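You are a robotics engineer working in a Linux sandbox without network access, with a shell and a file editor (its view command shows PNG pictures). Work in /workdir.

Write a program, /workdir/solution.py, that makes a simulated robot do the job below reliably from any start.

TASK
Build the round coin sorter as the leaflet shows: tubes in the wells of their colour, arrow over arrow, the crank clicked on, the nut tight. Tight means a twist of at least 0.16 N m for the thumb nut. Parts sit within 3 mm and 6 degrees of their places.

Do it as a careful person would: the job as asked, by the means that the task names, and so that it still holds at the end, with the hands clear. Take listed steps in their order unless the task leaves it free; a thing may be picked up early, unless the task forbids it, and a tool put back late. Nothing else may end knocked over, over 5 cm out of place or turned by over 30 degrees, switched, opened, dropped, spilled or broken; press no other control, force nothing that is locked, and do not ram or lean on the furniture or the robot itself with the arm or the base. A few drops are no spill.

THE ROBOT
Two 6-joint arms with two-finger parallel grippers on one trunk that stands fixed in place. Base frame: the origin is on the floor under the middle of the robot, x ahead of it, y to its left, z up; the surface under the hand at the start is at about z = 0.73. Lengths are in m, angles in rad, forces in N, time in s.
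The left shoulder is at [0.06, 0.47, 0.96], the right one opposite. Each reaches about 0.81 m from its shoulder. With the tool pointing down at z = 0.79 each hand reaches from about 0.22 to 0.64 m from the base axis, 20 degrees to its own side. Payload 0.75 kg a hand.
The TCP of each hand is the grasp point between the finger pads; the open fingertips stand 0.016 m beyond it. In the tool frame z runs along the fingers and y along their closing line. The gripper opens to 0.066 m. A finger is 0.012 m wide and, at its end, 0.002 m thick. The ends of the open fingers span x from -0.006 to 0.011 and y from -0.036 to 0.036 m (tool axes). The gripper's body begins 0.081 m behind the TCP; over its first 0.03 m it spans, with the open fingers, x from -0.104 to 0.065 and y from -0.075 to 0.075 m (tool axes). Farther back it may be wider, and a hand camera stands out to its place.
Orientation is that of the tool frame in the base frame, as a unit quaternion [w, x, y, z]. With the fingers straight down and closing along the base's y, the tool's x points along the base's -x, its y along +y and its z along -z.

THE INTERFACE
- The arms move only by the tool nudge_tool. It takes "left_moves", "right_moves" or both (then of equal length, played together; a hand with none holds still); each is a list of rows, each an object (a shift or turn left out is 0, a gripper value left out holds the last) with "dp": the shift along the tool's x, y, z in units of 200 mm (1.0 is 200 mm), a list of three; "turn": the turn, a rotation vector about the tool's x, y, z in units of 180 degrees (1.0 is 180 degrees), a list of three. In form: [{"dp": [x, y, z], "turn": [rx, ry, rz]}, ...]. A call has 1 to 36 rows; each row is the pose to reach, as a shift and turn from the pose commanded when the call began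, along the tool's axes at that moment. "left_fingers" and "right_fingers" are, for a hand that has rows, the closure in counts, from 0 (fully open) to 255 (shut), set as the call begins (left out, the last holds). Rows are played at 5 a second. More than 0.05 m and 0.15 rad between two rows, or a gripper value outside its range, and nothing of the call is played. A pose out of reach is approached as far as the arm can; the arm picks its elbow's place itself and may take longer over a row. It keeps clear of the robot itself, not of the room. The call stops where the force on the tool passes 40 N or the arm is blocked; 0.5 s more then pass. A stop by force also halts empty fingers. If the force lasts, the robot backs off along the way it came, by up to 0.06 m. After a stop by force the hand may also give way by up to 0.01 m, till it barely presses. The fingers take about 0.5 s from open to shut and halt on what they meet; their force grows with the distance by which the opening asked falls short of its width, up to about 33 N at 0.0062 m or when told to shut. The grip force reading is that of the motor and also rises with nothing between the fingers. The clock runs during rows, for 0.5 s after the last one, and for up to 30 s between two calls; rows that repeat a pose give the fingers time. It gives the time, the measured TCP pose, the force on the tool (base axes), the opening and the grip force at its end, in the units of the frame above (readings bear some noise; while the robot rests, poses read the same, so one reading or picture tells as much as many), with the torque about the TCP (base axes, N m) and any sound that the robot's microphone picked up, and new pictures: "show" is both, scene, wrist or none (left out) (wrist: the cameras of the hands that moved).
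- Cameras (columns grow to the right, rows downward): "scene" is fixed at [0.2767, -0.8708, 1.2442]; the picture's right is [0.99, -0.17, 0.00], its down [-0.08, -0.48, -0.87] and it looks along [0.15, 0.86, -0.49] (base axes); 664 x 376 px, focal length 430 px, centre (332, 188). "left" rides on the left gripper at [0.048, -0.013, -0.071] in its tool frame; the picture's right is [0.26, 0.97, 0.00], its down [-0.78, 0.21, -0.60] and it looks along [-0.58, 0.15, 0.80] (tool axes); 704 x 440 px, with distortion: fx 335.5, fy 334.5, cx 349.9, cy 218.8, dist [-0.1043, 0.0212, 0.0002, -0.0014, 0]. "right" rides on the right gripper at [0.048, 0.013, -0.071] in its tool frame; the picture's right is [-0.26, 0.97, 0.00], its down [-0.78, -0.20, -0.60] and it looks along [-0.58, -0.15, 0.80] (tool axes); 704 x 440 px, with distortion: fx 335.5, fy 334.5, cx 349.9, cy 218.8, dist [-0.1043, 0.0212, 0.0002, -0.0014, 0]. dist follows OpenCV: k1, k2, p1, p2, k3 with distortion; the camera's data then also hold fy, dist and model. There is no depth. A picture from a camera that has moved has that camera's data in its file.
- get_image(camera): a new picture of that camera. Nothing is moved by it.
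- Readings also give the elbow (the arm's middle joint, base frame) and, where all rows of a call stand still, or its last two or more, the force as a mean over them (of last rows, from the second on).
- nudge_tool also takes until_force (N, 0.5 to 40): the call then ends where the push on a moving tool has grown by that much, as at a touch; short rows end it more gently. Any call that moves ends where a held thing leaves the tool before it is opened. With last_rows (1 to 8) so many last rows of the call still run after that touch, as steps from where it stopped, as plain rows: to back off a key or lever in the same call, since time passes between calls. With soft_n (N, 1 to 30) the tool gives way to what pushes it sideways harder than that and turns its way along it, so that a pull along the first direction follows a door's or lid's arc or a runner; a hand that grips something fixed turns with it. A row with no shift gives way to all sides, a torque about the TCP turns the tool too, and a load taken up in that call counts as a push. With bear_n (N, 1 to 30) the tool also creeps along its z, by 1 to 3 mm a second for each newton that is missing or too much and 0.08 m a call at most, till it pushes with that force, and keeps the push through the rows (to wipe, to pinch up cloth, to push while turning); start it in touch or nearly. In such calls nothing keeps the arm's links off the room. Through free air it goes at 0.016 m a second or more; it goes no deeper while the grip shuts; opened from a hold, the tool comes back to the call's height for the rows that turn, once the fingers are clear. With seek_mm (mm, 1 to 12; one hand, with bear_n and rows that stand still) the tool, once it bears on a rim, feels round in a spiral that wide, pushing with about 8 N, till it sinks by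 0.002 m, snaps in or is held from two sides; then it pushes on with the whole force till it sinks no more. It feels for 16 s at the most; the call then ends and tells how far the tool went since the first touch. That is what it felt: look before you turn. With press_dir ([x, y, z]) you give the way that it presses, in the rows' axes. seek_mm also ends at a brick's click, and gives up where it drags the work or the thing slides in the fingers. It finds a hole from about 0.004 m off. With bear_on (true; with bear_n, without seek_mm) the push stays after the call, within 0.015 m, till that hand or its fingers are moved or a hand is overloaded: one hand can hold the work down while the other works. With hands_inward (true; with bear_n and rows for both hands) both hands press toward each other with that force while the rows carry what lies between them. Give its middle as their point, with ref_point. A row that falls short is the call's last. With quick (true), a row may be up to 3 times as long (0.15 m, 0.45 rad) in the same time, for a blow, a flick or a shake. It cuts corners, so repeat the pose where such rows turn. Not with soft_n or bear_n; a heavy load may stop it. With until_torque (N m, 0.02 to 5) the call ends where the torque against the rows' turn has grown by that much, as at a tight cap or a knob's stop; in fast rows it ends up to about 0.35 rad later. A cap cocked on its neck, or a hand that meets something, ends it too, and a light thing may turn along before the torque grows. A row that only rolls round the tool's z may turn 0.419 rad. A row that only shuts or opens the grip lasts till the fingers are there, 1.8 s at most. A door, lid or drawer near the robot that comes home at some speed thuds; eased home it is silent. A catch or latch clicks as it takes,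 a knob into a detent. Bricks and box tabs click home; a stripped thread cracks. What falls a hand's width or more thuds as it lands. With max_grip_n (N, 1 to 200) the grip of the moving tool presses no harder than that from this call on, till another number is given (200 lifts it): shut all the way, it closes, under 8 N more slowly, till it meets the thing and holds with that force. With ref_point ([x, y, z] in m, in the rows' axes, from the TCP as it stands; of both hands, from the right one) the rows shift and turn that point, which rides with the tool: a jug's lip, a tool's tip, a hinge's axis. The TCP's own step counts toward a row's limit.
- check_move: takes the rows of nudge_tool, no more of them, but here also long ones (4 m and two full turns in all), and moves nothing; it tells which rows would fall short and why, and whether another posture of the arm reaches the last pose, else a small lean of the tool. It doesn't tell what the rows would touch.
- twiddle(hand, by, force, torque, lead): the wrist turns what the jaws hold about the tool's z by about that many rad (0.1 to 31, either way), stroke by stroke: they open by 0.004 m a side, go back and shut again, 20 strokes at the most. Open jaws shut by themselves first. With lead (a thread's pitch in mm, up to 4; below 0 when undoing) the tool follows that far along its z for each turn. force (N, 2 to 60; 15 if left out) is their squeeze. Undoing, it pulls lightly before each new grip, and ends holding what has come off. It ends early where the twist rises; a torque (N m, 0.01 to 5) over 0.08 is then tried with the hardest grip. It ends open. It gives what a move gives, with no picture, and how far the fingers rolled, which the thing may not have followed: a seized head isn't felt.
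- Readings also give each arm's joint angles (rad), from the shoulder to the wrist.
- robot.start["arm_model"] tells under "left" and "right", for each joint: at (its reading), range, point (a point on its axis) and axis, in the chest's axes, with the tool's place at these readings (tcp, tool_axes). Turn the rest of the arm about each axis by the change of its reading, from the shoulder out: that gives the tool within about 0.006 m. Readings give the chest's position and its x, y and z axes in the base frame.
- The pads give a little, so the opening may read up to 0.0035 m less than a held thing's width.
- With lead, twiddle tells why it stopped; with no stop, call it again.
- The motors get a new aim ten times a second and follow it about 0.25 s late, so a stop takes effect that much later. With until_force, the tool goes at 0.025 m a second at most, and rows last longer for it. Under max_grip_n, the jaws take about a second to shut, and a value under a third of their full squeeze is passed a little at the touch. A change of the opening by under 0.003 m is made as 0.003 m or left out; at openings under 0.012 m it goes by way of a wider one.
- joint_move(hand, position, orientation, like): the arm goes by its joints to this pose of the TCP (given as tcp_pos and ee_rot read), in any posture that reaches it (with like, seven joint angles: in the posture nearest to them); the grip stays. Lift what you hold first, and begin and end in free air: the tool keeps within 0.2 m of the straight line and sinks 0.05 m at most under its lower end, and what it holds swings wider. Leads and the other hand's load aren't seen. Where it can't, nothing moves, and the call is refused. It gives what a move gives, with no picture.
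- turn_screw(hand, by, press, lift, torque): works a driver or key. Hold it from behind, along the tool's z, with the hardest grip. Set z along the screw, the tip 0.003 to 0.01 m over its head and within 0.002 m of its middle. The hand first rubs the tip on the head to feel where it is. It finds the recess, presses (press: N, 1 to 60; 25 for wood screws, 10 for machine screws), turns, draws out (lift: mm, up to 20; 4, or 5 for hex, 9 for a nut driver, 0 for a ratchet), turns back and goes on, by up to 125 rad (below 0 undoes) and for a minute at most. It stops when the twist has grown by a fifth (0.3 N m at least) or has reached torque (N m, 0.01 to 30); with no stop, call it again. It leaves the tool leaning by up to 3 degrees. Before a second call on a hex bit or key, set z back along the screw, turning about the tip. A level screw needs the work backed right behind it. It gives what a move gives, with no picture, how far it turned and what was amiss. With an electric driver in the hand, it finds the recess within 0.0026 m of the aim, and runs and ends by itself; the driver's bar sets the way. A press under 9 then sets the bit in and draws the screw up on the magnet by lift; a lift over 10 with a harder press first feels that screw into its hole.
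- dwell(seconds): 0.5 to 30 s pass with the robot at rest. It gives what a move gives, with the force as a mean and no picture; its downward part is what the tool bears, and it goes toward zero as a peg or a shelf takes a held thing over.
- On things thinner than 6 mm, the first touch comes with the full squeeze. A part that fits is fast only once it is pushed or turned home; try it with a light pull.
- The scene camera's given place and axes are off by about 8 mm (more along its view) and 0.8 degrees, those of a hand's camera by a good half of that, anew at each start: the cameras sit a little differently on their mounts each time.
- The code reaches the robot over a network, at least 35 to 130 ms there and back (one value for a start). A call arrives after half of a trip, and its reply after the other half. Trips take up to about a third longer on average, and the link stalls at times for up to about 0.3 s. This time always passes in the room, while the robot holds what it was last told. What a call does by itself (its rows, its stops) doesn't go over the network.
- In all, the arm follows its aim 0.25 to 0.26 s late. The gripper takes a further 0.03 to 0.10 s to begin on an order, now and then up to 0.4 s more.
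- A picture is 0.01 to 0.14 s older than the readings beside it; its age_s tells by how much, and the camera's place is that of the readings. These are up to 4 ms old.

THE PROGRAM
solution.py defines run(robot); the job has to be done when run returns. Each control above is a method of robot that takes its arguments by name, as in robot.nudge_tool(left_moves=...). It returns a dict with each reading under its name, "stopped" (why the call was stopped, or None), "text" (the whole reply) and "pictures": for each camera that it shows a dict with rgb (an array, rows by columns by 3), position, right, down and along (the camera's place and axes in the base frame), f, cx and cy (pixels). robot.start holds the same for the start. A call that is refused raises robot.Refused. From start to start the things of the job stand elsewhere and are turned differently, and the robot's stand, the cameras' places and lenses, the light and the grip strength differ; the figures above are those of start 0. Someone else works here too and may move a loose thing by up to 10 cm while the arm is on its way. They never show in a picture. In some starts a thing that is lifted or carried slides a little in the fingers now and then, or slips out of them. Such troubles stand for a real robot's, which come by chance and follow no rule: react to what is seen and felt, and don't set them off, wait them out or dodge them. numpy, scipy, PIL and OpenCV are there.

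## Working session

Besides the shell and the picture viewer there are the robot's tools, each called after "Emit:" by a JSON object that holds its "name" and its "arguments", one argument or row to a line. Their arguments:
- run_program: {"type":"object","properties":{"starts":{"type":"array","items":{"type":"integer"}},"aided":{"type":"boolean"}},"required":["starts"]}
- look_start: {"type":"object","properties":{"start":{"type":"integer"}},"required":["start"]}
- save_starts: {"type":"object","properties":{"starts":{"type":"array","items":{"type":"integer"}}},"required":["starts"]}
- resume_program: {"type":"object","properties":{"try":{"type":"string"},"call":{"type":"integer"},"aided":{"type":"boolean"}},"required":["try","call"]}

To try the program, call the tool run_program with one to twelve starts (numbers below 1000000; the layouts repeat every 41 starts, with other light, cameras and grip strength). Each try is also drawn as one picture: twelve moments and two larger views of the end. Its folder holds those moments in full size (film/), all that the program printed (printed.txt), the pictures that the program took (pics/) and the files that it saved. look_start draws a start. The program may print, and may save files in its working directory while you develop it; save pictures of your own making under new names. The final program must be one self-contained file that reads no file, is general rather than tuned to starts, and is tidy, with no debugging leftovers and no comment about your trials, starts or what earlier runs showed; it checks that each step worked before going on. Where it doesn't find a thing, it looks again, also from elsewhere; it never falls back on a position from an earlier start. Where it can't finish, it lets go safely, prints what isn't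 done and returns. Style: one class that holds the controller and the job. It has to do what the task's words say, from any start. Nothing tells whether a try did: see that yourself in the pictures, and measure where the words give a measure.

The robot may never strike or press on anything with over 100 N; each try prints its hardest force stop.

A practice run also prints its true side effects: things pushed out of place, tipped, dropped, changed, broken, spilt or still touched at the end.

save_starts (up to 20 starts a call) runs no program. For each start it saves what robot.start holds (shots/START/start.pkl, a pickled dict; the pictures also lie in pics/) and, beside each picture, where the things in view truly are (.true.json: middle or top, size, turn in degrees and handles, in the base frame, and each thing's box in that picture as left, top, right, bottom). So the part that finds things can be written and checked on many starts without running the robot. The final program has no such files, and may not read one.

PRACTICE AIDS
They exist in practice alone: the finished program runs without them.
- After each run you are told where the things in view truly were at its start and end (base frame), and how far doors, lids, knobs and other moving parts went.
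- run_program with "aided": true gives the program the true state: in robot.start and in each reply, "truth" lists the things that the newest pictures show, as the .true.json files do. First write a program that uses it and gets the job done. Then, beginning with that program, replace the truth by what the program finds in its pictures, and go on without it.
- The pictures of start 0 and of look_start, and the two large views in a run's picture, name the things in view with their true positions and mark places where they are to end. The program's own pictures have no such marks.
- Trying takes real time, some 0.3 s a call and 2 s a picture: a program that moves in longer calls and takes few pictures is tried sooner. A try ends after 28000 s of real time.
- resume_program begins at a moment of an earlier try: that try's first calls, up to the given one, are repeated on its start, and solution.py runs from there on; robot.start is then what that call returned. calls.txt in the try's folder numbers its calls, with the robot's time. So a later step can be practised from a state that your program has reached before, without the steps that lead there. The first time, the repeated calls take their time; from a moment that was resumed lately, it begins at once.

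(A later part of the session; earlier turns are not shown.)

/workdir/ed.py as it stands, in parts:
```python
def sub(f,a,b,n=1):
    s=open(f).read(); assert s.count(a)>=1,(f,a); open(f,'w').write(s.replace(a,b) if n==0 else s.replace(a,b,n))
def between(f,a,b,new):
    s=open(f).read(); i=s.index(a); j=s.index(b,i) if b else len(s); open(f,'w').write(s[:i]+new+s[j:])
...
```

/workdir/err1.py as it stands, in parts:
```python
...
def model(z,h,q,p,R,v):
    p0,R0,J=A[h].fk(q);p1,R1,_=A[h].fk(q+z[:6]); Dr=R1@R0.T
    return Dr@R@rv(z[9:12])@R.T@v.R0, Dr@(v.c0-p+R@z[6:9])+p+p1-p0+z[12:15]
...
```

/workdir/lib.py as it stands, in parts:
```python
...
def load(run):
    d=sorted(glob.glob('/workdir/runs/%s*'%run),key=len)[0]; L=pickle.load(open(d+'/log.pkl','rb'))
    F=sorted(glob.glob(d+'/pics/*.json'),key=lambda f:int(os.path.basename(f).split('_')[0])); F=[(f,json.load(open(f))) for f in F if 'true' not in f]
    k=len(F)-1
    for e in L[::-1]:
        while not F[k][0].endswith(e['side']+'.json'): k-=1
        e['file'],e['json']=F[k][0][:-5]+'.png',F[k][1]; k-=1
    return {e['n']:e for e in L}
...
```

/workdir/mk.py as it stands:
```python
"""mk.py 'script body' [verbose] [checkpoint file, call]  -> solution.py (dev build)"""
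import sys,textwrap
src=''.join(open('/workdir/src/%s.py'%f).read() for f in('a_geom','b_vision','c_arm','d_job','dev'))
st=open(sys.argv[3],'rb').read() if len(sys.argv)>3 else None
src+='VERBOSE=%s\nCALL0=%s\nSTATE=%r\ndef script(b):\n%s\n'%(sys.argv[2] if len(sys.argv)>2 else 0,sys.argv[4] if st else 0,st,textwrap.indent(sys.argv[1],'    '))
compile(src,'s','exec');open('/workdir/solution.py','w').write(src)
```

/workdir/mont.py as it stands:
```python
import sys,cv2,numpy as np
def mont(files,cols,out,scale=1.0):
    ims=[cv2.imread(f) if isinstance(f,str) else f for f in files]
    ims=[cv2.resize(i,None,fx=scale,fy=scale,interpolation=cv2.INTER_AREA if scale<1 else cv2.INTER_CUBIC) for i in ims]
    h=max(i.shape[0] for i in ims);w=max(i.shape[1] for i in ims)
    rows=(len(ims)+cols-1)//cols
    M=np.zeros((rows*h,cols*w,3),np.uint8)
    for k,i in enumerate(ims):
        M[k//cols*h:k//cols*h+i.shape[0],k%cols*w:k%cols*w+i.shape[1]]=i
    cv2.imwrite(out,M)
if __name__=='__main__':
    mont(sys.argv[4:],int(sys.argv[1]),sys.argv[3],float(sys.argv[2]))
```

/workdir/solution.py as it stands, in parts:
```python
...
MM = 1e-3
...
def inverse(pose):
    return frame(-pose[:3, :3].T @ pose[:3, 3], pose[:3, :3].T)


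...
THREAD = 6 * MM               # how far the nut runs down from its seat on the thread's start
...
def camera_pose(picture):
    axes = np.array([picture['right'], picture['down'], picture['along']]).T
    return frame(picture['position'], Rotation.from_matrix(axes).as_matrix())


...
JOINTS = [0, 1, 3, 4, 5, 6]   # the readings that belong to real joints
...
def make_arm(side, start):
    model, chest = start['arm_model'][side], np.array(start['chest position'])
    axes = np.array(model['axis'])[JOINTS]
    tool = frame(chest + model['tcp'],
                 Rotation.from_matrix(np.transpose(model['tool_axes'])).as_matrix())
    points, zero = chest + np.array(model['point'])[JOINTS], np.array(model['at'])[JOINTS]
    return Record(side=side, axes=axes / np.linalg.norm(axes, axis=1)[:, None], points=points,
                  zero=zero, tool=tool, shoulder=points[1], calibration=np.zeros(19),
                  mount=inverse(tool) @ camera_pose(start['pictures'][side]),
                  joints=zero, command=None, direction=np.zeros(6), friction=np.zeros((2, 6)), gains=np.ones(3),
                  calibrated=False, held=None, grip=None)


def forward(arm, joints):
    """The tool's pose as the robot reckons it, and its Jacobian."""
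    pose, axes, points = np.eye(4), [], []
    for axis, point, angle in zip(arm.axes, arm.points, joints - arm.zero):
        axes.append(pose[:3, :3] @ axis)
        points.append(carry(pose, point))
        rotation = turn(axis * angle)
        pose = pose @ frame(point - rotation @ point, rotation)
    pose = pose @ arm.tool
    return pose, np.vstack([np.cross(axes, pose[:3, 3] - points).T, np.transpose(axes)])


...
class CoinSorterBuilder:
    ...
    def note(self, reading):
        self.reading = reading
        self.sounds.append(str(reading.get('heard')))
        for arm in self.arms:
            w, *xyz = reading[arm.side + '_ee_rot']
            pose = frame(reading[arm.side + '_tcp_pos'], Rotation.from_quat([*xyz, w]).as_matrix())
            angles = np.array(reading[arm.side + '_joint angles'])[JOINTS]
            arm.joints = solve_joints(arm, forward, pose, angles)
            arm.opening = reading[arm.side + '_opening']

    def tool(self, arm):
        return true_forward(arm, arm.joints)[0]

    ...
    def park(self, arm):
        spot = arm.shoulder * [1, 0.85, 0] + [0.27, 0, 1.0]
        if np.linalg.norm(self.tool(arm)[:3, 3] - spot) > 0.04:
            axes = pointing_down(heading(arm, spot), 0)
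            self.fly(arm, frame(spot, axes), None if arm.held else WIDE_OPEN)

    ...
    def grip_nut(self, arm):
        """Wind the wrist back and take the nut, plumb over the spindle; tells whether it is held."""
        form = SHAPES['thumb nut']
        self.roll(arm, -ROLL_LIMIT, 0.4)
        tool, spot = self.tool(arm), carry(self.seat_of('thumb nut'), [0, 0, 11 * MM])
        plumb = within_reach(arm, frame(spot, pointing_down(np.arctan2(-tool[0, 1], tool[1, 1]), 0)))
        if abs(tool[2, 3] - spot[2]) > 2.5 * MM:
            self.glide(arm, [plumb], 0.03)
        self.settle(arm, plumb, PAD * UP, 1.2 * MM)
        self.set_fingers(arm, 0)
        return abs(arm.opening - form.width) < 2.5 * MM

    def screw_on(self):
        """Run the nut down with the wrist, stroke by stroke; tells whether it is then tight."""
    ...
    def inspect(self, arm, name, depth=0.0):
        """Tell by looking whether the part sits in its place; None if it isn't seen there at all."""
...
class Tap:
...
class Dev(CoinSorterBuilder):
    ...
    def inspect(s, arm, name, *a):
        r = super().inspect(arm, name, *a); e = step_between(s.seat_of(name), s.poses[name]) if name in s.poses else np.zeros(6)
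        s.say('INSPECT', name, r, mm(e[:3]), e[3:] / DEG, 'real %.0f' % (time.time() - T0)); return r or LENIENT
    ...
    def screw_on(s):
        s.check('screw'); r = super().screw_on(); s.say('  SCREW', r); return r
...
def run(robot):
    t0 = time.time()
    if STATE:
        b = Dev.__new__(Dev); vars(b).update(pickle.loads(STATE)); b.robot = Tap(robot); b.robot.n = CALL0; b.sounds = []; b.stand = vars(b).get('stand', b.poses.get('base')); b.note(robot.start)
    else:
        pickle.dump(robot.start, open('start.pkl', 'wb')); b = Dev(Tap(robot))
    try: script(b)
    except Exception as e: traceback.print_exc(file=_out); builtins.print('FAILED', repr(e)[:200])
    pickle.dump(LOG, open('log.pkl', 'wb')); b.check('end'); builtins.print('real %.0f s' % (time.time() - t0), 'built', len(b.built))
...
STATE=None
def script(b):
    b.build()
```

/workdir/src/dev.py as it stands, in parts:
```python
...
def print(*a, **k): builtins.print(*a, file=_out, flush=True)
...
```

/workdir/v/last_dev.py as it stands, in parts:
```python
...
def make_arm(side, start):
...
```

```bash
cd /workdir && cat src/b_vision.py lib.py ed.py st.py
```

```text
# ---------------------------------------------------------------- vision

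# Convex pieces that cover a finger, in tool axes and mm; y counts outward from its pad.
FINGER_HULLS = (
    [(8, 0, 16), (8, 2, 16), (-2, 0, 16), (-2, 2, 16), (15, 18, -20), (-10, 18, -20),
     (20, 4, -65), (-17, 4, -65), (20, 30, -50), (-17, 30, -65)],
    [(x, y, z) for y in (5, 27)
     for x, z in ((15, -25), (24, -39), (28.5, -48), (29, -54), (25, -68), (-10, -68))])


def camera_pose(picture):
    axes = np.array([picture['right'], picture['down'], picture['along']]).T
    return frame(picture['position'], Rotation.from_matrix(axes).as_matrix())


def pixels(view, points):
    """Where points given in the camera's axes show in the picture."""
    depth = np.maximum(points[..., 2], 1e-3)
    x, y = points[..., 0] / depth, points[..., 1] / depth
    r2 = np.minimum(x * x + y * y, 4)
    fx, fy, cx, cy, k1, k2, p1, p2, k3 = view.lens
    gain = 1 + r2 * (k1 + r2 * (k2 + r2 * k3))
    return np.stack([(x * gain + 2 * p1 * x * y + p2 * (r2 + 2 * x * x)) * fx + cx,
                     (y * gain + p1 * (r2 + 2 * y * y) + 2 * p2 * x * y) * fy + cy], -1)


def sample(image, uv, mode=cv2.INTER_LINEAR):
    rows = np.ascontiguousarray(uv, np.float32).reshape(len(uv), -1, 2)
    values = [cv2.remap(image, rows[i:i + 30000], None, mode) for i in range(0, len(rows), 30000)]
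    return np.concatenate(values).reshape(uv.shape[:-1] + image.shape[2:])


def make_view(picture, tool, mount, opening, gains, margin):
    """A picture with its camera's pose, and the part of it that the fingers leave free."""
    image = cv2.GaussianBlur(picture['rgb'].astype(np.float32), (0, 0), 0.7) * np.float32(gains)
    lens = [picture['f'], picture['fy'], picture['cx'] - 0.5, picture['cy'] - 0.5, *picture['dist']]
    view = Record(image=image, lens=[float(v) for v in lens], tool=tool, camera=tool @ mount,
                  fields={})
    free = np.zeros(image.shape[:2], np.uint8)
    free[2:-2, 2:-2] = 1
    for side in (-1, 1):
        for hull in FINGER_HULLS:
            corners = (np.array(hull) * MM + [0, opening / 2, 0]) * [1, side, 1]
            points = np.linspace(corners[:, None], corners[None], 5).reshape(-1, 3)
            points = carry(inverse(mount), points)
            points = points[points[:, 2] > 0.3 * np.hypot(points[:, 0], points[:, 1])]
            hull = cv2.convexHull(pixels(view, points).astype(np.int32))
            cv2.fillConvexPoly(free, hull, 0)
            cv2.polylines(free, [hull], True, 0, 2 * margin)
    view.free = free
    return view


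def edge_field(view, blur):
    """The directions of the picture's edges (as doubled angles), spread over `blur` pixels."""
    if blur not in view.fields:
        root = 16 * np.sqrt(view.image + 8)
        gx, gy = cv2.Sobel(root, -1, 1, 0) / 8, cv2.Sobel(root, -1, 0, 1) / 8
        field = np.dstack([(gx * gx - gy * gy).sum(2), 2 * (gx * gy).sum(2)])
        field *= (view.free / (np.linalg.norm(field, axis=2) + 40))[..., None]
        view.fields[blur] = cv2.GaussianBlur(field, (0, 0), blur)
    return view.fields[blur]


def hidden_by(solid, points, eye, margin):
    """Which points the cylinder, grown by `margin`, hides from the eye (all in its own axes)."""
    ray, start = eye - points, points[:, :2] - solid.centre
    a = (ray[:, :2] ** 2).sum(1) + 1e-12
    b = (start * ray[:, :2]).sum(1)
    chord = np.sqrt(np.maximum(b * b - a * ((start ** 2).sum(1) - (solid.radius + margin) ** 2), 0))
    levels = np.sort((np.array([[solid.low + 0.2 * MM], [solid.high - 0.2 * MM]]) - points[:, 2])
                     / (ray[:, 2] + 1e-12), axis=0)
    enter = np.maximum(np.maximum((-b - chord) / a, levels[0]), 0)
    leave = np.minimum(np.minimum((-b + chord) / a, levels[1]), 1)
    hidden = leave > enter
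    for *centre, radius in solid.holes:
        ends = points[:, :2] + np.stack([enter, leave])[..., None] * ray[:, :2]
        hidden &= np.linalg.norm(ends - centre, axis=2).max(0) > radius - margin
    return hidden


def contour(view, things, others=()):
    """The edges of things, given as (shape, pose), that neither they nor the others hide."""
    eye, samples, owners = view.camera[:3, 3], [], []
    for index, (form, pose) in enumerate(things):
        edges = [form.edges]
        for solid in form.solids:
            if solid.outlined:
                x, y = carry(inverse(pose), eye)[:2] - solid.centre
                spread = np.arccos(min(solid.radius / (np.hypot(x, y) + 1e-9), 1))
                for angle in np.arctan2(y, x) + np.array([-spread, spread]):
                    foot = solid.centre + polar(solid.radius, angle / DEG)
                    if spread > 0.1:
                        edges.append(line((*foot, solid.low), (*foot, solid.high), 2.5 * MM))
        edges = np.vstack(edges)
        samples.append(np.c_[carry(pose, edges[:, :3]), edges[:, 3:] @ pose[:3, :3].T])
        owners.append(np.full(len(edges), index))
    samples, owners = np.vstack(samples), np.concatenate(owners)
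    keep = np.ones(len(samples), bool)
    for index, (form, pose) in enumerate([*things, *others]):
        points, local_eye = carry(inverse(pose), samples[:, :3]), carry(inverse(pose), eye)
        margin = np.where(owners == index, -0.3 * MM, 0.8 * MM)
        for solid in form.solids:
            keep[keep] = ~hidden_by(solid, points[keep], local_eye, margin[keep])
    return samples[keep]


def trace(view, samples, placings):
    """Pixels and unit normals of edge samples under each of a stack of placings."""
    to_camera = (inverse(view.camera) @ placings).astype(samples.dtype)
    axes = to_camera[:, :3, :3].transpose(0, 2, 1)
    points = samples[:, :3] @ axes + to_camera[:, None, :3, 3]
    uv = pixels(view, points)
    along = pixels(view, points + 0.3 * MM * (samples[:, 3:] @ axes)) - uv
    along /= np.hypot(along[..., :1], along[..., 1:]) + 1e-9
    return uv, np.stack([along[..., 1], -along[..., 0]], -1)


def colour_match(view, form, poses):
    """How well, from 0 to 1, the picture has the part's colour where each pose would put it."""
    to_camera = inverse(view.camera) @ poses
    uv = pixels(view, form.painted @ to_camera[:, :3, :3].transpose(0, 2, 1)
                + to_camera[:, None, :3, 3])
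    free = sample(view.free, uv, cv2.INTER_NEAREST)
    seen, wanted = sample(view.image, uv) + 6, form.colour + 6
    hue = np.linalg.norm(seen / seen.sum(-1, keepdims=True) - wanted / wanted.sum(), axis=-1)
    light = np.log(seen.sum(-1) / wanted.sum())
    likeness = np.exp(-0.5 * (hue / 0.1) ** 2 - 0.5 * (light / 0.8) ** 2)
    return (likeness * free).sum(1) / np.maximum(free.sum(1), 0.25 * free.shape[1])


def placed(things, pose):
    return [(form, pose @ at) for form, at in things]


def best_poses(view, things, poses, spacing, count, others=()):
    """The few well separated poses of a stack that best fit the things' edges to the picture."""
    middle = poses[len(poses) // 2]
    samples = contour(view, placed(things, middle), others)
    if len(samples) < 8:
        return []
    samples = samples[np.linspace(0, len(samples) - 1, min(len(samples), 120)).astype(int)]
    distance = np.linalg.norm(samples[:, :3] - view.camera[:3, 3], axis=1).mean()
    field = edge_field(view, round(float(np.clip(0.5 * spacing * view.lens[0] / distance, 1, 5))))
    scores = []
    for chunk in np.array_split(poses, len(poses) // 4000 + 1):
        uv, normal = trace(view, samples.astype(np.float32), chunk @ inverse(middle))
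        nx, ny, edge = normal[..., 0], normal[..., 1], sample(field, uv)
        seen = sample(view.free, uv, cv2.INTER_NEAREST).sum(1)
        agreement = edge[..., 0] * (nx * nx - ny * ny) + edge[..., 1] * 2 * nx * ny
        scores.append(agreement.sum(1) / np.sqrt(np.maximum(seen, 10)))
    scores, best = np.concatenate(scores), []
    while len(best) < count and scores.max() > 0:
        best.append(poses[scores.argmax()])
        scores[np.linalg.norm(poses[:, :3, 3] - best[-1][:3, 3], axis=1) < 2.5 * spacing] = 0
    return best


def nearest_edges(view, uv, normal, reach):
    """How far along each normal the picture has an edge, and whether it has one at all."""
    steps = np.arange(-reach - 1, reach + 1.01, 0.5)
    path = uv[:, None] + steps[:, None] * normal[:, None]
    sideways = normal[:, None, ::-1] * [1, -1]
    left, mid, right = (sample(view.image, path + k * sideways) for k in (-1, 0, 1))
    profile = (left + mid + right) / 3
    slope = np.linalg.norm(profile[:, 2:] - profile[:, :-2], axis=2)
    before, here, after = slope[:, :-2], slope[:, 1:-1], slope[:, 2:]
    across = np.linalg.norm(right - left, axis=2)[:, 2:-2] / 2
    peak = (here >= before) & (here > after) & (here > 1.7 * across) & (here > 2.5)
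    peak &= sample(view.free, path[:, 2:-2], cv2.INTER_NEAREST) > 0
    merit = peak * np.sqrt(here) * np.exp(-0.5 * (steps[2:-2] / reach) ** 2)
    pick = (np.arange(len(uv)), merit.argmax(1))
    a, b, c = before[pick], here[pick], after[pick]
    return steps[2:-2][pick[1]] + 0.25 * (a - c) / np.minimum(a - 2 * b + c, -1e-6), peak[pick]


def fit(view, things, spread, others=(), reaches=(6, 4, 3, 2, 2), pivot=None):
    """Move things as one body until their edges lie on the picture's.

    `spread` tells how far they may plausibly shift, and turn about the pivot (six values). The
    result holds that step, the first thing's pose, the number of edge samples in view, and the
    share of them that the picture confirms.
    """
    first = things[0][1]
    origin = frame(first[:3, 3] if pivot is None else pivot)
    total, prior = np.zeros(6), np.diag(1 / np.square(spread))
    result = Record(step=total, pose=first, seen=0, share=0.0, whole=0.0)
    for reach in reaches:
        pose = moved(origin, total)
        samples = contour(view, placed(things, pose @ inverse(origin)), others)
        if len(samples) < 8:
            break
        probes = [moved(origin, total + 1e-5 * e) @ inverse(pose) for e in np.eye(7, 6, -1)]
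        uv, normal = trace(view, samples, np.array(probes))
        seen = sample(view.free, uv[0], cv2.INTER_NEAREST) > 0
        if seen.sum() < 8:
            break
        uv, normal = uv[:, seen], normal[0, seen]
        offset, found = nearest_edges(view, uv[0], normal, reach)
        jacobian = ((uv[1:] - uv[0]) * normal).sum(2).T / 1e-5
        step = np.zeros(6)
        for _ in range(6):
            miss = (offset - jacobian @ step) / max(0.5, reach / 3)
            weighted = jacobian.T * found / (1 + miss ** 2) ** 2 / 0.5 ** 2
            step = np.linalg.solve(weighted @ jacobian + prior, weighted @ offset - prior @ total)
        total = total + step
        confirmed = found & (np.abs(offset - jacobian @ step) < 0.9)
        result = Record(step=total, pose=moved(origin, total) @ inverse(origin) @ first,
                        seen=int(seen.sum()), share=confirmed.mean(), whole=seen.mean())
    return result


def sightings(view, form, centre, radius, yaws, spread, riders=(), count=3):
    """Fits of a part that stands upright near `centre`, the most convincing first.

    `riders` are the things that it carries, in its own axes; the last of them gives the colour.
    """
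    things = [(form, np.eye(4)), *riders]
    top, on_top = things[-1]
    spacing = 3 * MM if radius > 30 * MM else 1.5 * MM
    x, y = np.mgrid[-radius:radius + 1e-6:spacing, -radius:radius + 1e-6:spacing].reshape(2, -1)
    spots = centre + np.c_[x, y, 0 * x]
    if form.period:
        spots, yaws = np.tile(spots, (len(yaws), 1)), np.repeat(yaws, len(spots))
    else:
        toward = view.camera[:3, 3] - spots
        yaws = np.arctan2(toward[:, 1], toward[:, 0])
    poses = np.tile(np.eye(4), (len(spots), 1, 1))
    poses[:, :3, 3] = spots
    poses[:, 0, 0] = poses[:, 1, 1] = np.cos(yaws)
    poses[:, 1, 0], poses[:, 0, 1] = np.sin(yaws), -np.sin(yaws)
    poses = poses[colour_match(view, top, poses @ on_top) > 0.3]
    fits = []
    for pose in best_poses(view, things, poses, spacing, count) if len(poses) else ():
        found = fit(view, placed(things, pose), spread, reaches=(8, 6, 4, 3, 2, 2))
        found.colour = colour_match(view, top, found.pose[None] @ on_top)[0]
        fits.append(found)
    return sorted(fits, key=lambda f: -f.share * np.sqrt(f.seen * f.colour))
import pickle,sys,time
from mont import mont
for f in 'a_geom','b_vision','c_arm': exec(compile(open('/workdir/src/%s.py'%f).read(),f,'exec'))
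np.set_printoptions(suppress=True,linewidth=200,precision=2)
def overlay(view,things,others=(),S=2,crop=None,im=None,col=(0,255,0)):
    if im is None:
        im=np.clip(view.image[:,:,::-1],0,255).astype(np.uint8); im[cv2.dilate(view.free,None)>view.free]=(255,0,255)
        im=cv2.resize(im,None,fx=S,fy=S,interpolation=cv2.INTER_CUBIC)
    M=contour(view,things,others); uv,n=trace(view,M,np.eye(4)[None]);uv=uv[0]
    for p in uv:
        if np.abs(p).max()<3000: cv2.circle(im,tuple(int(a) for a in np.round(((p+.5)*S-.5)*16)),12,col,-1,cv2.LINE_AA,4)
    if crop:
        c=np.clip(((uv.max(0)+uv.min(0))/2*S).astype(int),crop,np.array(im.shape[1::-1])-crop); im=im[c[1]-crop:c[1]+crop,c[0]-crop:c[0]+crop]
    return im
import glob,json,os
def load(run):
    d=sorted(glob.glob('/workdir/runs/%s*'%run),key=len)[0]; L=pickle.load(open(d+'/log.pkl','rb'))
    F=sorted(glob.glob(d+'/pics/*.json'),key=lambda f:int(os.path.basename(f).split('_')[0])); F=[(f,json.load(open(f))) for f in F if 'true' not in f]
    k=len(F)-1
    for e in L[::-1]:
        while not F[k][0].endswith(e['side']+'.json'): k-=1
        e['file'],e['json']=F[k][0][:-5]+'.png',F[k][1]; k-=1
    return {e['n']:e for e in L}
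def getview(e):
    j=dict(e['json']); j['rgb']=cv2.imread(e['file'])[:,:,::-1]
    return make_view(j,e['tool'],inverse(e['tool'])@e['camera'],e['opening'],e['gains'],4)
def th(e,names): return [(SHAPES[n],e['poses'][n]) for n in names]
def mm(v): return np.round(np.asarray(v)*1000,1)
def fs(f): return 'n%d s%.2f d%s r%s' % (f.seen, f.share, mm(f.step[:3]), f.step[3:] / DEG)
def sub(f,a,b,n=1):
    s=open(f).read(); assert s.count(a)>=1,(f,a); open(f,'w').write(s.replace(a,b) if n==0 else s.replace(a,b,n))
def between(f,a,b,new):
    s=open(f).read(); i=s.index(a); j=s.index(b,i) if b else len(s); open(f,'w').write(s[:i]+new+s[j:])
A,B,C,D,V='src/a_geom.py','src/b_vision.py','src/c_arm.py','src/d_job.py','src/dev.py'
import re,glob,collections,sys
D=collections.defaultdict(list)
for f in sorted(sum((glob.glob('runs/%s*/log.txt'%a) for a in sys.argv[1:]),[])):
    cur=None;R=collections.defaultdict(list)
    for l in open(f):
        m=re.search('== checkpoint (.*)',l)
        if m: cur=m.group(1)
        m=re.search(r'lower \(0.006, 0.0025\) \[(.*?)\]',l)
        if m: R[cur].append('%.0f'%float(m.group(1).split()[2]))
    for k,v in R.items(): D[k].append('>'.join(v))
for k,v in D.items(): print('%-14s'%k,' '.join('%-6s'%a for a in v))
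```

```bash
cd /workdir && sed -n '/checkpoint screw/,$p' runs/019_start8/log.txt | grep -v "out of reach" | head -60; python3 - <<'E'
import pickle
from lib import *
s=pickle.load(open('runs/019_start8/start.pkl','rb'))
for side in 'right','left':
    a=make_arm(side,s); print(side,a.axes,a.tool,a.zero,sep='\n'); print(s['arm_model'][side]['range'])
E
```

```text
[552 873] == checkpoint screw
[555 881]   sorter n864 s0.65 d[0.6 0.1 0.5] r[-0.  -0.3  0.3] 
[557 885]    roll -2.80 q6 2.712 True [-1.1  0.8 38.6] T -0.02 [-7.3, 7.2, 0.0] 43.0
[562 891]    settle 3 [-0.1  0.7 -2.7] [-0.2 -0.2  0. ]
[563 892]    grip_nut left False 24.5
[565 896]   SCREW False
[565 896] == checkpoint screw
[568 904]   sorter n873 s0.66 d[ 0.1 -0.1  0.4] r[ 0.  -0.4 -0. ] 
[570 908]    roll -2.80 q6 2.715 True [-0.3  0.  38.6] T -0.02 [-6.0, 7.3, -0.1] 43.5
[578 917]    settle 6 [-0.2  0.4 -0.1] [ 0.1 -0.2 -0.2]
[579 918]    grip_nut left True 25.2
   !! stopped 580 stopped in row 3 (left hand): the torque grew by the amount asked; the commanded pose is now the measured one
[581 920]    roll 2.40 q6 2.834 False [ 1.   0.5 12.3] T -0.01 [-10.0, 13.0, -3.8] 25.3
[584 923]    roll -2.80 q6 3.057 False [ 2.5 -2.  12.2] T -0.01 [9.7, -10.4, -0.1] 43.3
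[586 925]    settle 2 [ 0.3 -0.7  1.5] [-0.3 -0.2  0.1]
[587 927]    grip_nut left True 26.3
[589 928]    roll 2.40 q6 3.057 False [ 1.6 -0.2 13.3] T -0.01 [-8.7, 10.0, -5.0] 26.5
[592 931]    roll -2.80 q6 3.060 False [ 3.5 -1.7 15.6] T -0.02 [10.5, -11.4, 1.8] 43.5
[593 932]    settle 0 [ 0.5  0.1 -0.2] [-0.2 -0.1 -0.1]
[594 934]    grip_nut left True 25.1
[596 936]    roll 2.40 q6 3.057 False [ 0.1  0.9 10.5] T -0.01 [-10.1, 13.4, -6.1] 25.1
[599 938]    roll -2.80 q6 3.059 False [ 2.6 -1.1 14.8] T 0.01 [0.7, -0.5, -0.7] 44.0
[601 941]    settle 1 [ 0.1  0.  -2.7] [ 0.1  0.1 -0. ]
[602 942]    grip_nut left False 24.6
[604 945]   SCREW False
Traceback (most recent call last):
  File "solution.py", line 1416, in run
    try: script(b)
         ~~~~~~^^^
  File "solution.py", line 1423, in script
    b.build()
    ~~~~~~~^^
  File "solution.py", line 1310, in build
    raise RuntimeError('the thumb nut did not come tight')
RuntimeError: the thumb nut did not come tight
[604 945] == checkpoint end
right
[[ 0.    0.    1.  ]
 [-0.8   0.6   0.  ]
 [-0.8   0.6   0.  ]
 [ 0.6   0.8  -0.07]
 [-0.8   0.6   0.  ]
 [-0.01 -0.01 -1.  ]]
[[-1.   -0.   -0.01  0.34]
 [-0.    1.   -0.01 -0.09]
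 [ 0.01 -0.01 -1.    0.99]
 [ 0.    0.    0.    1.  ]]
[0.93 0.4  1.23 0.   1.52 0.93]
[[-3.05433, 3.05433], [-1.81514, 1.22173], [0.0, 0.0], [0.03491, 3.10669], [-3.05433, 3.05433], [-1.8326, 2.19911], [-3.05433, 3.05433]]
left
[[ 0.    0.   -1.  ]
 [ 0.77  0.63  0.  ]
 [ 0.77  0.63  0.  ]
 [-0.63  0.77  0.04]
 [ 0.77  0.63  0.  ]
 [ 0.01 -0.01  1.  ]]
[[-1.    0.   -0.01  0.32]
 [ 0.    1.    0.01  0.16]
 [ 0.01  0.01 -1.    1.04]
 [ 0.    0.    0.    1.  ]]
[0.88 0.17 1.44 0.   1.54 0.88]
[[-3.05433, 3.05433], [-1.81514, 1.22173], [0.0, 0.0], [0.03491, 3.10669], [-3.05433, 3.05433], [-1.8326, 2.19911], [-3.05433, 3.05433]]
```

```bash
cd /workdir && python3 st.py 018 019; sed -n '/checkpoint second pillar/,/checkpoint third/p' runs/019_start7/log.txt | cut -c1-170 | head -70
```

```text
purple tube    0      1      0      1      0      1      1      1     
green tube     1      0      0      1      1      12>11>12>1 1      0     
orange tube    10>1   1      1      0      1      12>1   11>0   0     
blue tube      -1     -0     11>0   0      1      12>0   1      -0    
yellow tube    10     0      11>12>0 11>0   0      12>12>1 0      0     
teal tube      11>11>-0 0      1      0      12>1   0      0      1     
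red tube       11>-0  1      -0     0      0      0      0      -0    
white tube     -0     -0     1      1      0      -0     0      0     
first pillar   1      -0     -1     -0     1      -1     -1     -0    
second pillar  12>0   -0     1      0      13>13>13>13>13>0 0      -1     -0    
third pillar   1      0      13>1   -1     0      1      1      -0    
fourth pillar  -0     -0     1      1      13>0   14>13>-1 0      13>0  
gauge plate    -0>0>0>0>-0 1      1      7      2      2      0      1>1   
hopper ring    1      0      0      8>1    1     
coin wheel     0      0      1      0      0     
crank          1      1      1      1      1     
collar         8>0    1      -0     1      -0    
thumb nut      0      0      0      0      0     
[311 518] == checkpoint second pillar
[311 518]   plan second pillar left yaw -40 tilt 0 stretch 0.532 0.548
[313 521]   spot second pillar [503.5 190.8 734.2] y0.0 l0.0 [-3.9  1.   0.8]
[313 521]   plan second pillar left yaw -40 tilt 0 stretch 0.528 0.548
[318 527]    settle 4 [-1.3 -0.1 -0.5] [0.3 0.2 0.1]
[320 530]    lower (0.015,) [ 1.6 -1.9 -0.1] [ 0.  -0.2 -0. ] off [-3.5 -2.5 -6.6  7.4  0.6 -9.2] [1.2, -1.4, 5.1] 0.026
[325 535]    settle 5 [ 0.7  0.6 -1.1] [0.4 0.7 0.1]
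[326 537]   grasp second pillar True 12.6 14.0
[329 542]   grip n47 s0.91 d[-1.   0.7  0.4] r[0.3 0.3 0. ]
[329 542]   sorter n222 s0.93 d[ 0.1 -0.4  0.5] r[ 0.1 -0.1 -0. ] 
[332 546]    settle 2 [-0.2  0.4  0.7] [ 0. -0.  0.]
[336 550]    lower (0.006, 0.0025) [ 0.6 -1.6 -0.6] [-0.3 -0.4 -0. ] off [  1.   -0.4 -13.2  -1.8   5.6   3.4] [2.4, -2.3, 5.3] 0.0126
[337 550]   grip n36 s0.89 d[-0.  -0.   0.1] r[ 0.1  1.  -0. ]
[337 550]   sorter n141 s0.91 d[ 0.1  0.  -0.2] r[ 0.1 -0.1  0. ] 
[341 556]   sorter n733 s0.92 d[-0.6  0.1  0.4] r[0.2 0.  0. ] 
[341 556] INSPECT second pillar True [-0.2 -0.3  0.8] [-0.3 -0.2  0. ] real 1001
[341 556] == checkpoint third pillar
```

```bash
cd /workdir && sed -n '/checkpoint green tube/,/checkpoint orange/p' runs/019_start8/log.txt | cut -c1-170 | head -60
```

```text
[103 218] == checkpoint green tube
[103 218]   plan green tube left yaw -30 tilt 12 stretch 0.435 0.569
[105 220]   spot green tube [450.3 198.3 733.3] y0.0 l0.0 [ 0.1 -0.8  1.1]
[105 220]   plan green tube left yaw -30 tilt 12 stretch 0.436 0.569
[106 222]    settle 0 [0.4 0.5 0. ] [ 0.2  0.1 -0. ]
[108 225]    lower (0.015,) [ 4.6 -2.  -0. ] [-0.4 -0.6  0.3] off [ 0.  -3.5  0.8  0.8 -4.6 -1.6] [1.6, -0.7, 5.4] 0.04
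[112 229]    settle 4 [ 0.2 -0.3  0.7] [-0.3 -0.3  0. ]
[113 230]   grasp green tube True 26.7 27.6
[116 236]   grip n109 s0.91 d[-0.  -1.  -1.1] r[-0.8  0.1  0.3]
[116 236]   sorter n257 s0.90 d[-0.3  0.2  0.4] r[-0.3  0.1 -0.2] 
[117 238]    settle 0 [-0.2 -0.5  0.5] [ 0.1  0.1 -0.2]
[121 242]    lower (0.006, 0.0025) [-0.6 -0.2  0.4] [-0.2  0.1 -0.4] off [ 0.1 -1.2 -9.1 -2.9  1.8  6.2] [1.8, -2.6, 4.8] 0.0267
[122 242]   grip n86 s0.92 d[-0.2  0.1  0.1] r[ 0.1 -0.2 -0. ]
[122 242]   sorter n188 s0.81 d[ 0.2 -0.2 -0.6] r[-0.  -0.1  0.2] 
[126 248]   sorter n399 s0.97 d[ 0.3 -0.3  0.1] r[ 0.2  0.  -0. ] 
[126 248] INSPECT green tube True [-0.4  0.1  0.1] [-0.   0.1 -0. ] real 445
[126 248] == checkpoint orange tube
```

```bash
cd /workdir && sed -n '/checkpoint second pillar/,/checkpoint third/p' runs/019_start10/log.txt | cut -c1-150 | head -70
```

```text
[310 515] == checkpoint second pillar
[310 515]   plan second pillar left yaw -30 tilt 0 stretch 0.537 0.540
[312 519]   spot second pillar [558.3 285.2 735.4] y0.0 l0.0 [-2.1 -0.2  2.5]
[312 519]   plan second pillar left yaw -30 tilt 0 stretch 0.535 0.540
[315 523]    settle 2 [-0.6  1.1 -1.5] [-0.1  0.1 -0. ]
[316 524]    lower (0.015,) [0.6 0.5 0.6] [-0.1 -0.   0. ] off [ 2.5 -6.7 -2.6  2.4 -3.   2.9] [-1.6, 1.3, 4.1] 0.0259
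[316 524]    settle 0 [0.6 0.5 0.6] [-0.1 -0.   0. ]
[317 526]   grasp second pillar True 12.5 14.0
[320 531]   grip n54 s0.85 d[-0.6 -0.3  1.2] r[-0.6  0.3 -0. ]
[320 531]   sorter n403 s0.82 d[-0.   0.3  0.8] r[ 0.2 -0.1 -0. ] 
[327 538]    settle 6 [0.2 0.5 0.3] [0.1 0.1 0.1]
[330 546]    lower (0.006, 0.0025) [ 3.5 -1.4 12.6] [-0.3 -0.8  0.3] off [ 3.7  2.6 -3.5  2.6  1.5 -1.1] [-3.3, 5.0, 8.1] 0.0125
[331 546]   grip n53 s0.89 d[ 0.   0.  -0.4] r[ 0.6  0.2 -0. ]
[331 546]   sorter n362 s0.74 d[-0.1 -0.4  0.1] r[ 0.2 -0.  -0.1] 
[334 549]   grip n53 s0.89 d[-0.  0.  0.] r[-0.  0.  0.]
[334 549]   sorter n382 s0.84 d[-0.1  0.1 -0.2] r[ 0.2 -0.2 -0. ] 
[343 558]    settle 8 [ 0.3 -1.9  3.1] [ 0.   0.2 -0.2]
[347 567]    lower (0.006, 0.0025) [ 2.9 -3.2 13.1] [-0.4 -0.4 -0.1] off [ 0.8  1.1 -5.4  0.6  3.5  2.6] [-12.5, 11.4, 4.8] 0.0125
[348 567]   grip n53 s0.87 d[ 0.   0.  -0.3] r[ 0.3  0.8 -0. ]
[348 567]   sorter n350 s0.78 d[ 0.6 -0.3 -0.1] r[ 0.1 -0.2 -0. ] 
[351 571]   grip n53 s0.91 d[ 0.  -0.  -0.1] r[-0. -0.  0.]
[351 571]   sorter n395 s0.88 d[-0.5  0.5  0.2] r[ 0.1 -0.2  0. ] 
[360 580]    settle 8 [ 0.6 -0.2  0.9] [-0.1  0.  -0.2]
[363 587]    lower (0.006, 0.0025) [ 3.8 -2.7 13. ] [-0.6 -0.7  0.2] off [ 1.1  1.4 -4.6  1.2  6.7 -3.6] [0.6, 0.3, 7.6] 0.0125
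[364 587]   grip n54 s0.85 d[-0.  -0.  -0.3] r[-0.1  1.8  0. ]
[364 587]   sorter n358 s0.75 d[ 0.1 -0.2  0. ] r[ 0.2 -0.   0. ] 
[367 591]   grip n54 s0.87 d[-0.1  0.   0.1] r[-0.  0. -0.]
[367 591]   sorter n392 s0.85 d[-0.1  0.1 -0.1] r[ 0.2 -0.1 -0. ] 
[376 600]    settle 8 [-0.6 -0.1  0.5] [ 0.2  0.2 -0.1]
[379 607]    lower (0.006, 0.0025) [ 1.1 -1.8 13.1] [ 0.  -0.2  0. ] off [ 1.7 -0.7 -2.8  0.8 -3.8 -2.1] [-2.9, 3.5, 6.7] 0.0125
[380 607]   grip n54 s0.85 d[ 0.1 -0.  -0.3] r[-0.1 -0.5  0. ]
[380 607]   sorter n344 s0.81 d[ 0.  -0.1  0.2] r[ 0.2 -0.1  0. ] 
[383 611]   grip n54 s0.87 d[-0.1  0.   0.1] r[ 0.   0.1 -0. ]
[383 611]   sorter n415 s0.85 d[-0.  -0.1 -0.4] r[ 0.2 -0.2 -0. ] 
[392 620]    settle 8 [-0.4 -1.9  0.8] [ 0.1  0.3 -0.1]
[395 627]    lower (0.006, 0.0025) [ 2.6 -3.8 13.2] [-0.5 -0.3 -0.1] off [ 1.1  1.7 -0.6  1.7  1.9  1.8] [1.4, -1.0, 10.3] 0.0125
[396 627]   grip n55 s0.87 d[ 0.  -0.  -0.2] r[ 0.   2.1 -0. ]
[396 627]   sorter n345 s0.82 d[0.1 0.2 0.2] r[ 0.2 -0.1 -0. ] 
[399 631]   grip n55 s0.89 d[ 0.  -0.  -0.1] r[-0. -0.  0.]
[399 631]   sorter n422 s0.83 d[-0.2  0.1  0.2] r[ 0.2 -0.1  0. ] 
[401 634]    settle 1 [0.  0.4 0.2] [-0.1 -0.2  0. ]
[404 637]    lower (0.006, 0.0025) [-0.4 -0.5  0.3] [ 0.1 -0.2  0.1] off [-0.1 -5.7  1.3  5.6 -6.6 -7.4] [3.2, -2.7, 5.5] 0.0125
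[405 637]   grip n55 s0.95 d[ 0.   0.  -0.1] r[-0.  -0.1  0. ]
[405 637]   sorter n272 s0.76 d[ 0.4 -0.1  0.1] r[ 0.2 -0.2 -0.2] 
[409 643]   sorter n769 s0.90 d[-0.4 -0.  -0.8] r[ 0.2 -0.1  0.2] 
[409 643] INSPECT second pillar True [-0.5  0.5  0.8] [-0.1 -0.3  0. ] real 1245
[409 643] == checkpoint third pillar
```

```bash
cd /workdir && sed -n '/checkpoint green tube/,/checkpoint orange/p' runs/019_start16/log.txt | cut -c1-150 | head -60
```

```text
[119 237] == checkpoint green tube
[119 237]   plan green tube left yaw -20 tilt 0 stretch 0.368 0.541
[121 241]   spot green tube [400.8 343.2 733.7] y0.0 l0.0 [-0.3 -1.2  0.2]
[121 241]   plan green tube left yaw -20 tilt 0 stretch 0.369 0.541
[122 242]    settle 0 [0.4 0.7 0.3] [ 0.  -0.2  0.3]
[124 246]    lower (0.015,) [ 0.3 -0.9 -1.1] [-0.1 -0.   0.3] off [ 1.6 -3.4  4.1 -0.9 -6.9  0.8] [2.8, -0.6, 5.8] 0.0396
[124 246]    settle 0 [ 0.3 -0.9 -1.1] [-0.1 -0.   0.3]
[125 247]   grasp green tube True 26.0 27.6
[128 254]   grip n98 s0.94 d[-0.1 -1.5 -0.1] r[-0.9  0.2 -0.1]
[128 254]   sorter n286 s0.78 d[0.2 0.2 0.3] r[-0. -0.  0.] 
[137 263]    settle 8 [ 0.3 -1.   1.1] [ 0.1  0.  -0. ]
[141 272]    lower (0.006, 0.0025) [ 2.9 -2.  11.6] [-0.  -0.6 -0.1] off [ 1.   1.   0.1  3.4 -2.6 -3.3] [0.9, -0.8, 10.3] 0.026
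[142 272]   grip n93 s0.95 d[-0.  -0.  -0.1] r[-0.3  2.4  0. ]
[142 272]   sorter n269 s0.74 d[-0.   0.1  0. ] r[-0.1 -0.  -0.1] 
[145 276]   grip n101 s0.90 d[ 0.  0. -0.] r[ 0.1  0.1 -0. ]
[145 276]   sorter n281 s0.76 d[-0.1 -0.1  0.1] r[-0.1 -0.1  0. ] 
[154 285]    settle 8 [ 1.2 -0.   1.7] [0.2 0.  0. ]
[158 294]    lower (0.006, 0.0025) [ 3.6 -1.7 11.4] [-0.4 -0.4  0.1] off [ 1.8  1.3  0.2 -2.3 -4.8  3.3] [-7.4, 10.5, 6.2] 0.026
[159 294]   grip n94 s0.93 d[-0.  -0.  -0.2] r[-0.   2.8 -0. ]
[159 294]   sorter n266 s0.70 d[ 0.2  0.  -0.1] r[-0.1 -0.  -0. ] 
[162 298]   grip n101 s0.95 d[0. 0. 0.] r[ 0.1  0.1 -0. ]
[162 298]   sorter n272 s0.73 d[-0.1 -0.1 -0. ] r[-0.1 -0.   0. ] 
[168 304]    settle 5 [-0.1 -0.1  0.3] [0.1 0.  0.2]
[172 313]    lower (0.006, 0.0025) [ 3.8 -2.  11.6] [-0.4 -0.4  0.2] off [-0.  -2.7 -2.5 -1.6 -0.7  0.1] [3.5, -5.3, 8.1] 0.026
[173 313]   grip n94 s0.96 d[-0.1  0.  -0. ] r[-0.1  3.2 -0. ]
[173 313]   sorter n262 s0.70 d[ 0.1 -0.  -0.1] r[-0.1 -0.  -0.1] 
[176 317]   grip n102 s0.93 d[0.  0.  0.1] r[ 0.1  0.1 -0. ]
[176 317]   sorter n274 s0.75 d[-0.3 -0.2  0. ] r[-0.1 -0.   0. ] 
[180 321]    settle 3 [-0.4  0.4 -1.4] [ 0.2 -0.  -0.1]
[183 325]    lower (0.006, 0.0025) [-0.1 -0.5  1.2] [ 0.2  0.  -0.3] off [ 1.5 -7.3  5.6 -1.5 -9.5  3. ] [1.6, -2.7, 4.5] 0.026
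[184 325]   grip n80 s0.95 d[ 0.  -0.  -0.1] r[-0.1 -0.2  0. ]
[184 325]   sorter n249 s0.74 d[0.1 0.3 0.1] r[-0.1 -0.   0. ] 
[188 331]   sorter n418 s0.92 d[0.3 0.1 0. ] r[-0.1  0.1  0. ] 
[188 331] INSPECT green tube True [-0.3 -1.4 -0.3] [-0.   0.4 -0. ] real 625
[188 331] == checkpoint orange tube
```

```bash
cd /workdir && python3 - <<'E'
from ed import *
between(C,"    points, zero = chest","def forward",'''    points = chest + np.array(model['point'])[JOINTS]
    # The last joint is counted about the tool's z, the way a screw goes in, on either arm.
    sense = np.r_[np.ones(5), np.sign(axes[5] @ tool[:3, 2])]
    zero = np.array(model['at'])[JOINTS] * sense
    return Record(side=side, axes=axes * (sense / np.linalg.norm(axes, axis=1))[:, None],
                  points=points, sense=sense, zero=zero, tool=tool, shoulder=points[1],
                  mount=inverse(tool) @ camera_pose(start['pictures'][side]),
                  joints=zero, command=None, direction=np.zeros(6), friction=np.zeros((2, 6)),
                  calibration=np.zeros(19), calibrated=False, gains=np.ones(3), held=None, grip=None)


''')
sub(D,"angles = np.array(reading[arm.side + '_joint angles'])[JOINTS]","angles = np.array(reading[arm.side + '_joint angles'])[JOINTS] * arm.sense")
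sub(D,"return abs(arm.opening - form.width) < 2.5 * MM","return abs(arm.opening - form.width) < 4 * MM")
between(V,"    if STATE:","    else:\n        pickle.dump(robot.start",'''    if STATES:
        def conv(st):
            for a in st['arms']:
                if not hasattr(a, 'sense'):
                    a.sense = np.r_[np.ones(5), np.sign(a.axes[5] @ a.tool[:3, 2])]; a.axes = a.axes * a.sense[:, None]
                    for k in 'zero', 'joints', 'command', 'direction': setattr(a, k, getattr(a, k) * a.sense)
                    a.calibration = a.calibration * np.r_[a.sense, np.ones(13)]
                    if a.sense[5] < 0: a.friction = a.friction.copy(); a.friction[:, 5] = -a.friction[::-1, 5]
                    for v in st['base_views']:
                        if v.arm is a: v.joints = v.joints * a.sense
            return st
        st, n0, tag = min(((conv(pickle.loads(p)), n, g) for p, n, g in STATES), key=lambda e: sum(np.abs(a.joints - np.array(robot.start[a.side + '_joint angles'])[JOINTS] * a.sense).sum() for a in e[0]['arms']))
        b = Dev.__new__(Dev); vars(b).update(st); b.tag = tag; b.robot = Tap(robot); b.robot.n = n0; b.sounds = []; b.note(robot.start); print('resumed', tag)
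''')
open('mk.py','w').write('''"""mk.py 'script body' [verbose] [checkpoint file, call]...  -> solution.py (dev build)"""
import sys,textwrap
src=''.join(open('/workdir/src/%s.py'%f).read() for f in('a_geom','b_vision','c_arm','d_job','dev'))
st=[(open(f,'rb').read(),int(n),f) for f,n in zip(sys.argv[3::2],sys.argv[4::2])]
src+='VERBOSE=%s\\nSTATES=%r\\ndef script(b):\\n%s\\n'%(sys.argv[2] if len(sys.argv)>2 else 0,st,textwrap.indent(sys.argv[1],'    '))
compile(src,'s','exec');open('/workdir/solution.py','w').write(src)
''')
E
grep -h "checkpoint thumb" runs/019_start*/log.txt
cat > x2.py <<'E'
global VERBOSE
if 'green' in b.tag:
    VERBOSE=2; b.mount('green tube')
else:
    b.mount('thumb nut'); print(b.screw_on()); print(b.inspect(b.builder,'thumb nut',THREAD)); [b.park(a) for a in b.arms]
E
python3 mk.py "$(cat x2.py)" 1 runs/019_start16/ck_green_tube.pkl 119 runs/019_start8/ck_thumb_nut.pkl $(grep "checkpoint thumb" runs/019_start8/log.txt | cut -d' ' -f1 | tr -d '[')
```

```text
[630 961] == checkpoint thumb nut
[679 1018] == checkpoint thumb nut
[529 840] == checkpoint thumb nut
[535 844] == checkpoint thumb nut
```

Emit:
{"name": "resume_program", "arguments": {
  "try": "019_start16",
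  "call": 119
}}

```text
start 16: the program ran to its end; ended at 266 s after 19 calls; force stops 0; side effects: none; picture: runs/020_start16/film.png
truly, at the start (base frame, m): round coin sorter base middle [0.457, 0.122, 0.741], turned -87.0 degrees; five pence tube middle [0.4, 0.478, 0.771], turned -90.0 degrees; one penny tube middle [0.32, 0.544, 0.771], turned -90.0 degrees; twenty pence tube middle [0.4, 0.346, 0.771], turned -90.0 degrees; one pound tube middle [0.32, 0.412, 0.771], turned -90.0 degrees; ten pence tube middle [0.4, 0.544, 0.771], turned -90.0 degrees; two pence tube middle [0.32, 0.478, 0.771], turned -90.0 degrees; fifty pence tube middle [0.32, 0.346, 0.771], turned -90.0 degrees; two pound tube middle [0.4, 0.412, 0.771], turned -90.0 degrees; pillar middle [0.505, 0.4, 0.78], turned -90.0 degrees; pillar middle [0.57, 0.4, 0.78], turned -90.0 degrees; pillar middle [0.505, 0.34, 0.78], turned -90.0 degrees; pillar middle [0.57, 0.34, 0.78], turned -90.0 degrees; gauge plate middle [0.507, -0.117, 0.766], turned -88.0 degrees; hopper ring middle [0.336, -0.224, 0.746], turned -88.0 degrees; coin wheel middle [0.54, 0.507, 0.747], turned -90.0 degrees
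truly, at the end (base frame, m): round coin sorter base middle [0.351, 0.082, 0.741], turned -91.0 degrees; five pence tube middle [0.4, 0.478, 0.771], turned -90.0 degrees; one penny tube middle [0.32, 0.544, 0.771], turned -90.0 degrees; twenty pence tube middle [0.372, 0.034, 0.773], turned -93.0 degrees; one pound tube middle [0.402, 0.061, 0.773], turned -92.0 degrees; ten pence tube middle [0.4, 0.544, 0.771], turned -90.0 degrees; two pence tube middle [0.32, 0.478, 0.771], turned -90.0 degrees; fifty pence tube middle [0.32, 0.346, 0.771], turned -90.0 degrees; two pound tube middle [0.4, 0.412, 0.771], turned -90.0 degrees; pillar middle [0.505, 0.4, 0.78], turned -90.0 degrees; pillar middle [0.57, 0.4, 0.78], turned -90.0 degrees; pillar middle [0.505, 0.34, 0.78], turned -90.0 degrees; pillar middle [0.57, 0.34, 0.78], turned -90.0 degrees; gauge plate middle [0.507, -0.117, 0.766], turned -88.0 degrees; hopper ring middle [0.336, -0.224, 0.746], turned -88.0 degrees; coin wheel middle [0.54, 0.507, 0.747], turned -90.0 degrees
real 44 s built 3
```

```bash
cd /workdir && cut -c1-200 runs/020_start16/log.txt
```

```text
resumed runs/019_start16/ck_green_tube.pkl
[119 238] == checkpoint green tube
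[119 238]   plan green tube left yaw -20 tilt 0 stretch 0.368 0.541
[120 241]       mv l 10 dq [-563 -143  493    7 -212   31] miss [-0.6 -4.9  4.4 -2.2 -2.4  3.9] xyz [-0.4  0.8  0.8] F [1.8, -2.1, 5.3]
[121 241]   spot green tube [400.7 343.4 733.4] y0.0 l0.0 [-0.4 -1.  -0.1]
[121 241]   plan green tube left yaw -20 tilt 0 stretch 0.368 0.541
[122 243]       mv l 2 dq [  4  46  14   2 -56  -7] miss [-2.7 -1.5  5.2  3.3 -7.2  0.1] xyz [-0.2  0.6 -0.6] F [-0.6, 0.8, 3.6]
[122 243]    settle 0 [-0.2  0.6 -0.6] [-0.2 -0.1  0.3]
[123 244]       mv lower 5 [ 0.1  0.  11.1] [-0.1 -0.   0.2] off [ 4.1 -0.5  2.4 -1.6 -7.6 -6.3] [3.1, -0.8, 5.6]
[124 246]       mv lower 4 [-0.  -1.1 -0.8] [-0.1 -0.1  0.1] off [ 0.7 -2.   1.2 -0.6 -3.1 -3.7] [1.8, 0.2, 6.0]
[124 246]    lower (0.015,) [-0.  -1.1 -0.8] [-0.1 -0.1  0.1] off [ 0.7 -2.   1.2 -0.6 -3.1 -3.7] [1.8, 0.2, 6.0] 0.0396
[125 246]       mv settle 2 [-0.3 -0.9 -1.2] [-0.  -0.   0.1] off [-1.6 -3.3 -0.7  0.2  1.3  0.5] [-3.3, 0.5, 4.3]
[125 246]    settle 1 [-0.3 -0.9 -1.2] [-0.  -0.   0.1]
[126 248]   grasp green tube True 26.0 27.6
[127 250]       mv l 4 dq [  0 -47 -13   0  60   0] miss [ 0.9  2.7 -0.1  0.1 -1.1 -3.2] xyz [-0.2 -0.3 -1. ] F [-1.2, 0.9, -9.3]
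[128 255]       mv l 17 dq [ 596  487 -909    0  421 -561] miss [  1.5   5.8 -14.9   1.   10.   -1.9] xyz [ 0.1 -1.9  1.1] F [3.0, -3.3, 5.6]
[129 255]   grip n99 s0.92 d[-0.2 -1.6 -0.5] r[-0.9  0.2  0.1]
[129 255]   sorter n292 s0.79 d[-0.   0.2  0.3] r[-0.1 -0.  -0. ] 
[130 256]       mv l 2 dq [ -8 -11  47  11 -48  11] miss [ 4.4  8.2 -9.4 -9.4  5.  -3.2] xyz [-0.  -1.  -1.7] F [13.3, -18.0, -3.0]
[130 256]    settle 0 [ 0.3 -0.4 -0.7] [ 0.5 -0.3 -0.2]
[131 257]       mv lower 3 [-0.8  0.5 11.4] [ 0.3 -0.1 -0.1] off [-4.1 -3.1 -1.9  4.7 -0.6  4.5] [2.1, -2.7, 8.7]
[132 258]       mv lower 3 [-0.3  0.3  5.2] [ 0.2 -0.2 -0. ] off [-4.1 -3.6 -1.8  5.8  1.4  6.2] [2.4, -3.3, 4.1]
[133 260]       mv lower 3 [-0.1  0.3  0.5] [ 0.2 -0.2  0.1] off [-3.8 -3.4 -0.7  5.6  0.   7.7] [2.5, -3.4, 6.9]
[133 260]    lower (0.006, 0.0025) [-0.1  0.3  0.5] [ 0.2 -0.2  0.1] off [-3.8 -3.4 -0.7  5.6  0.   7.7] [2.5, -3.4, 6.9] 0.026
[134 260]   grip n79 s0.95 d[-0.1  0.   0.1] r[-0.2  0.1 -0. ]
[134 260]   sorter n263 s0.75 d[0.2 0.1 0. ] r[0. 0. 0.] 
[136 263]       mv l 4 dq [  0 -49 -32   0  80  -1] miss [ 0.3 -0.8 -0.6  2.9  0.3  2.2] xyz [-0.4 -0.6  0.6] F [-0.6, -0.1, -6.8]
[137 266]       mv l 7 dq [  37 -357  355  -17 -126  531] miss [-0.2 -2.1  2.4  0.1 -1.6 -2.1] xyz [-0.1  0.3  0.3] F [9.9, -14.5, -0.5]
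[138 266]   sorter n408 s0.92 d[-0.1  0.2 -0.3] r[-0.2  0.1 -0. ] 
[138 266] INSPECT green tube True [-0.4 -0.5 -0.6] [-0.2  0.3 -0. ] real 343
[138 266] == checkpoint end
```

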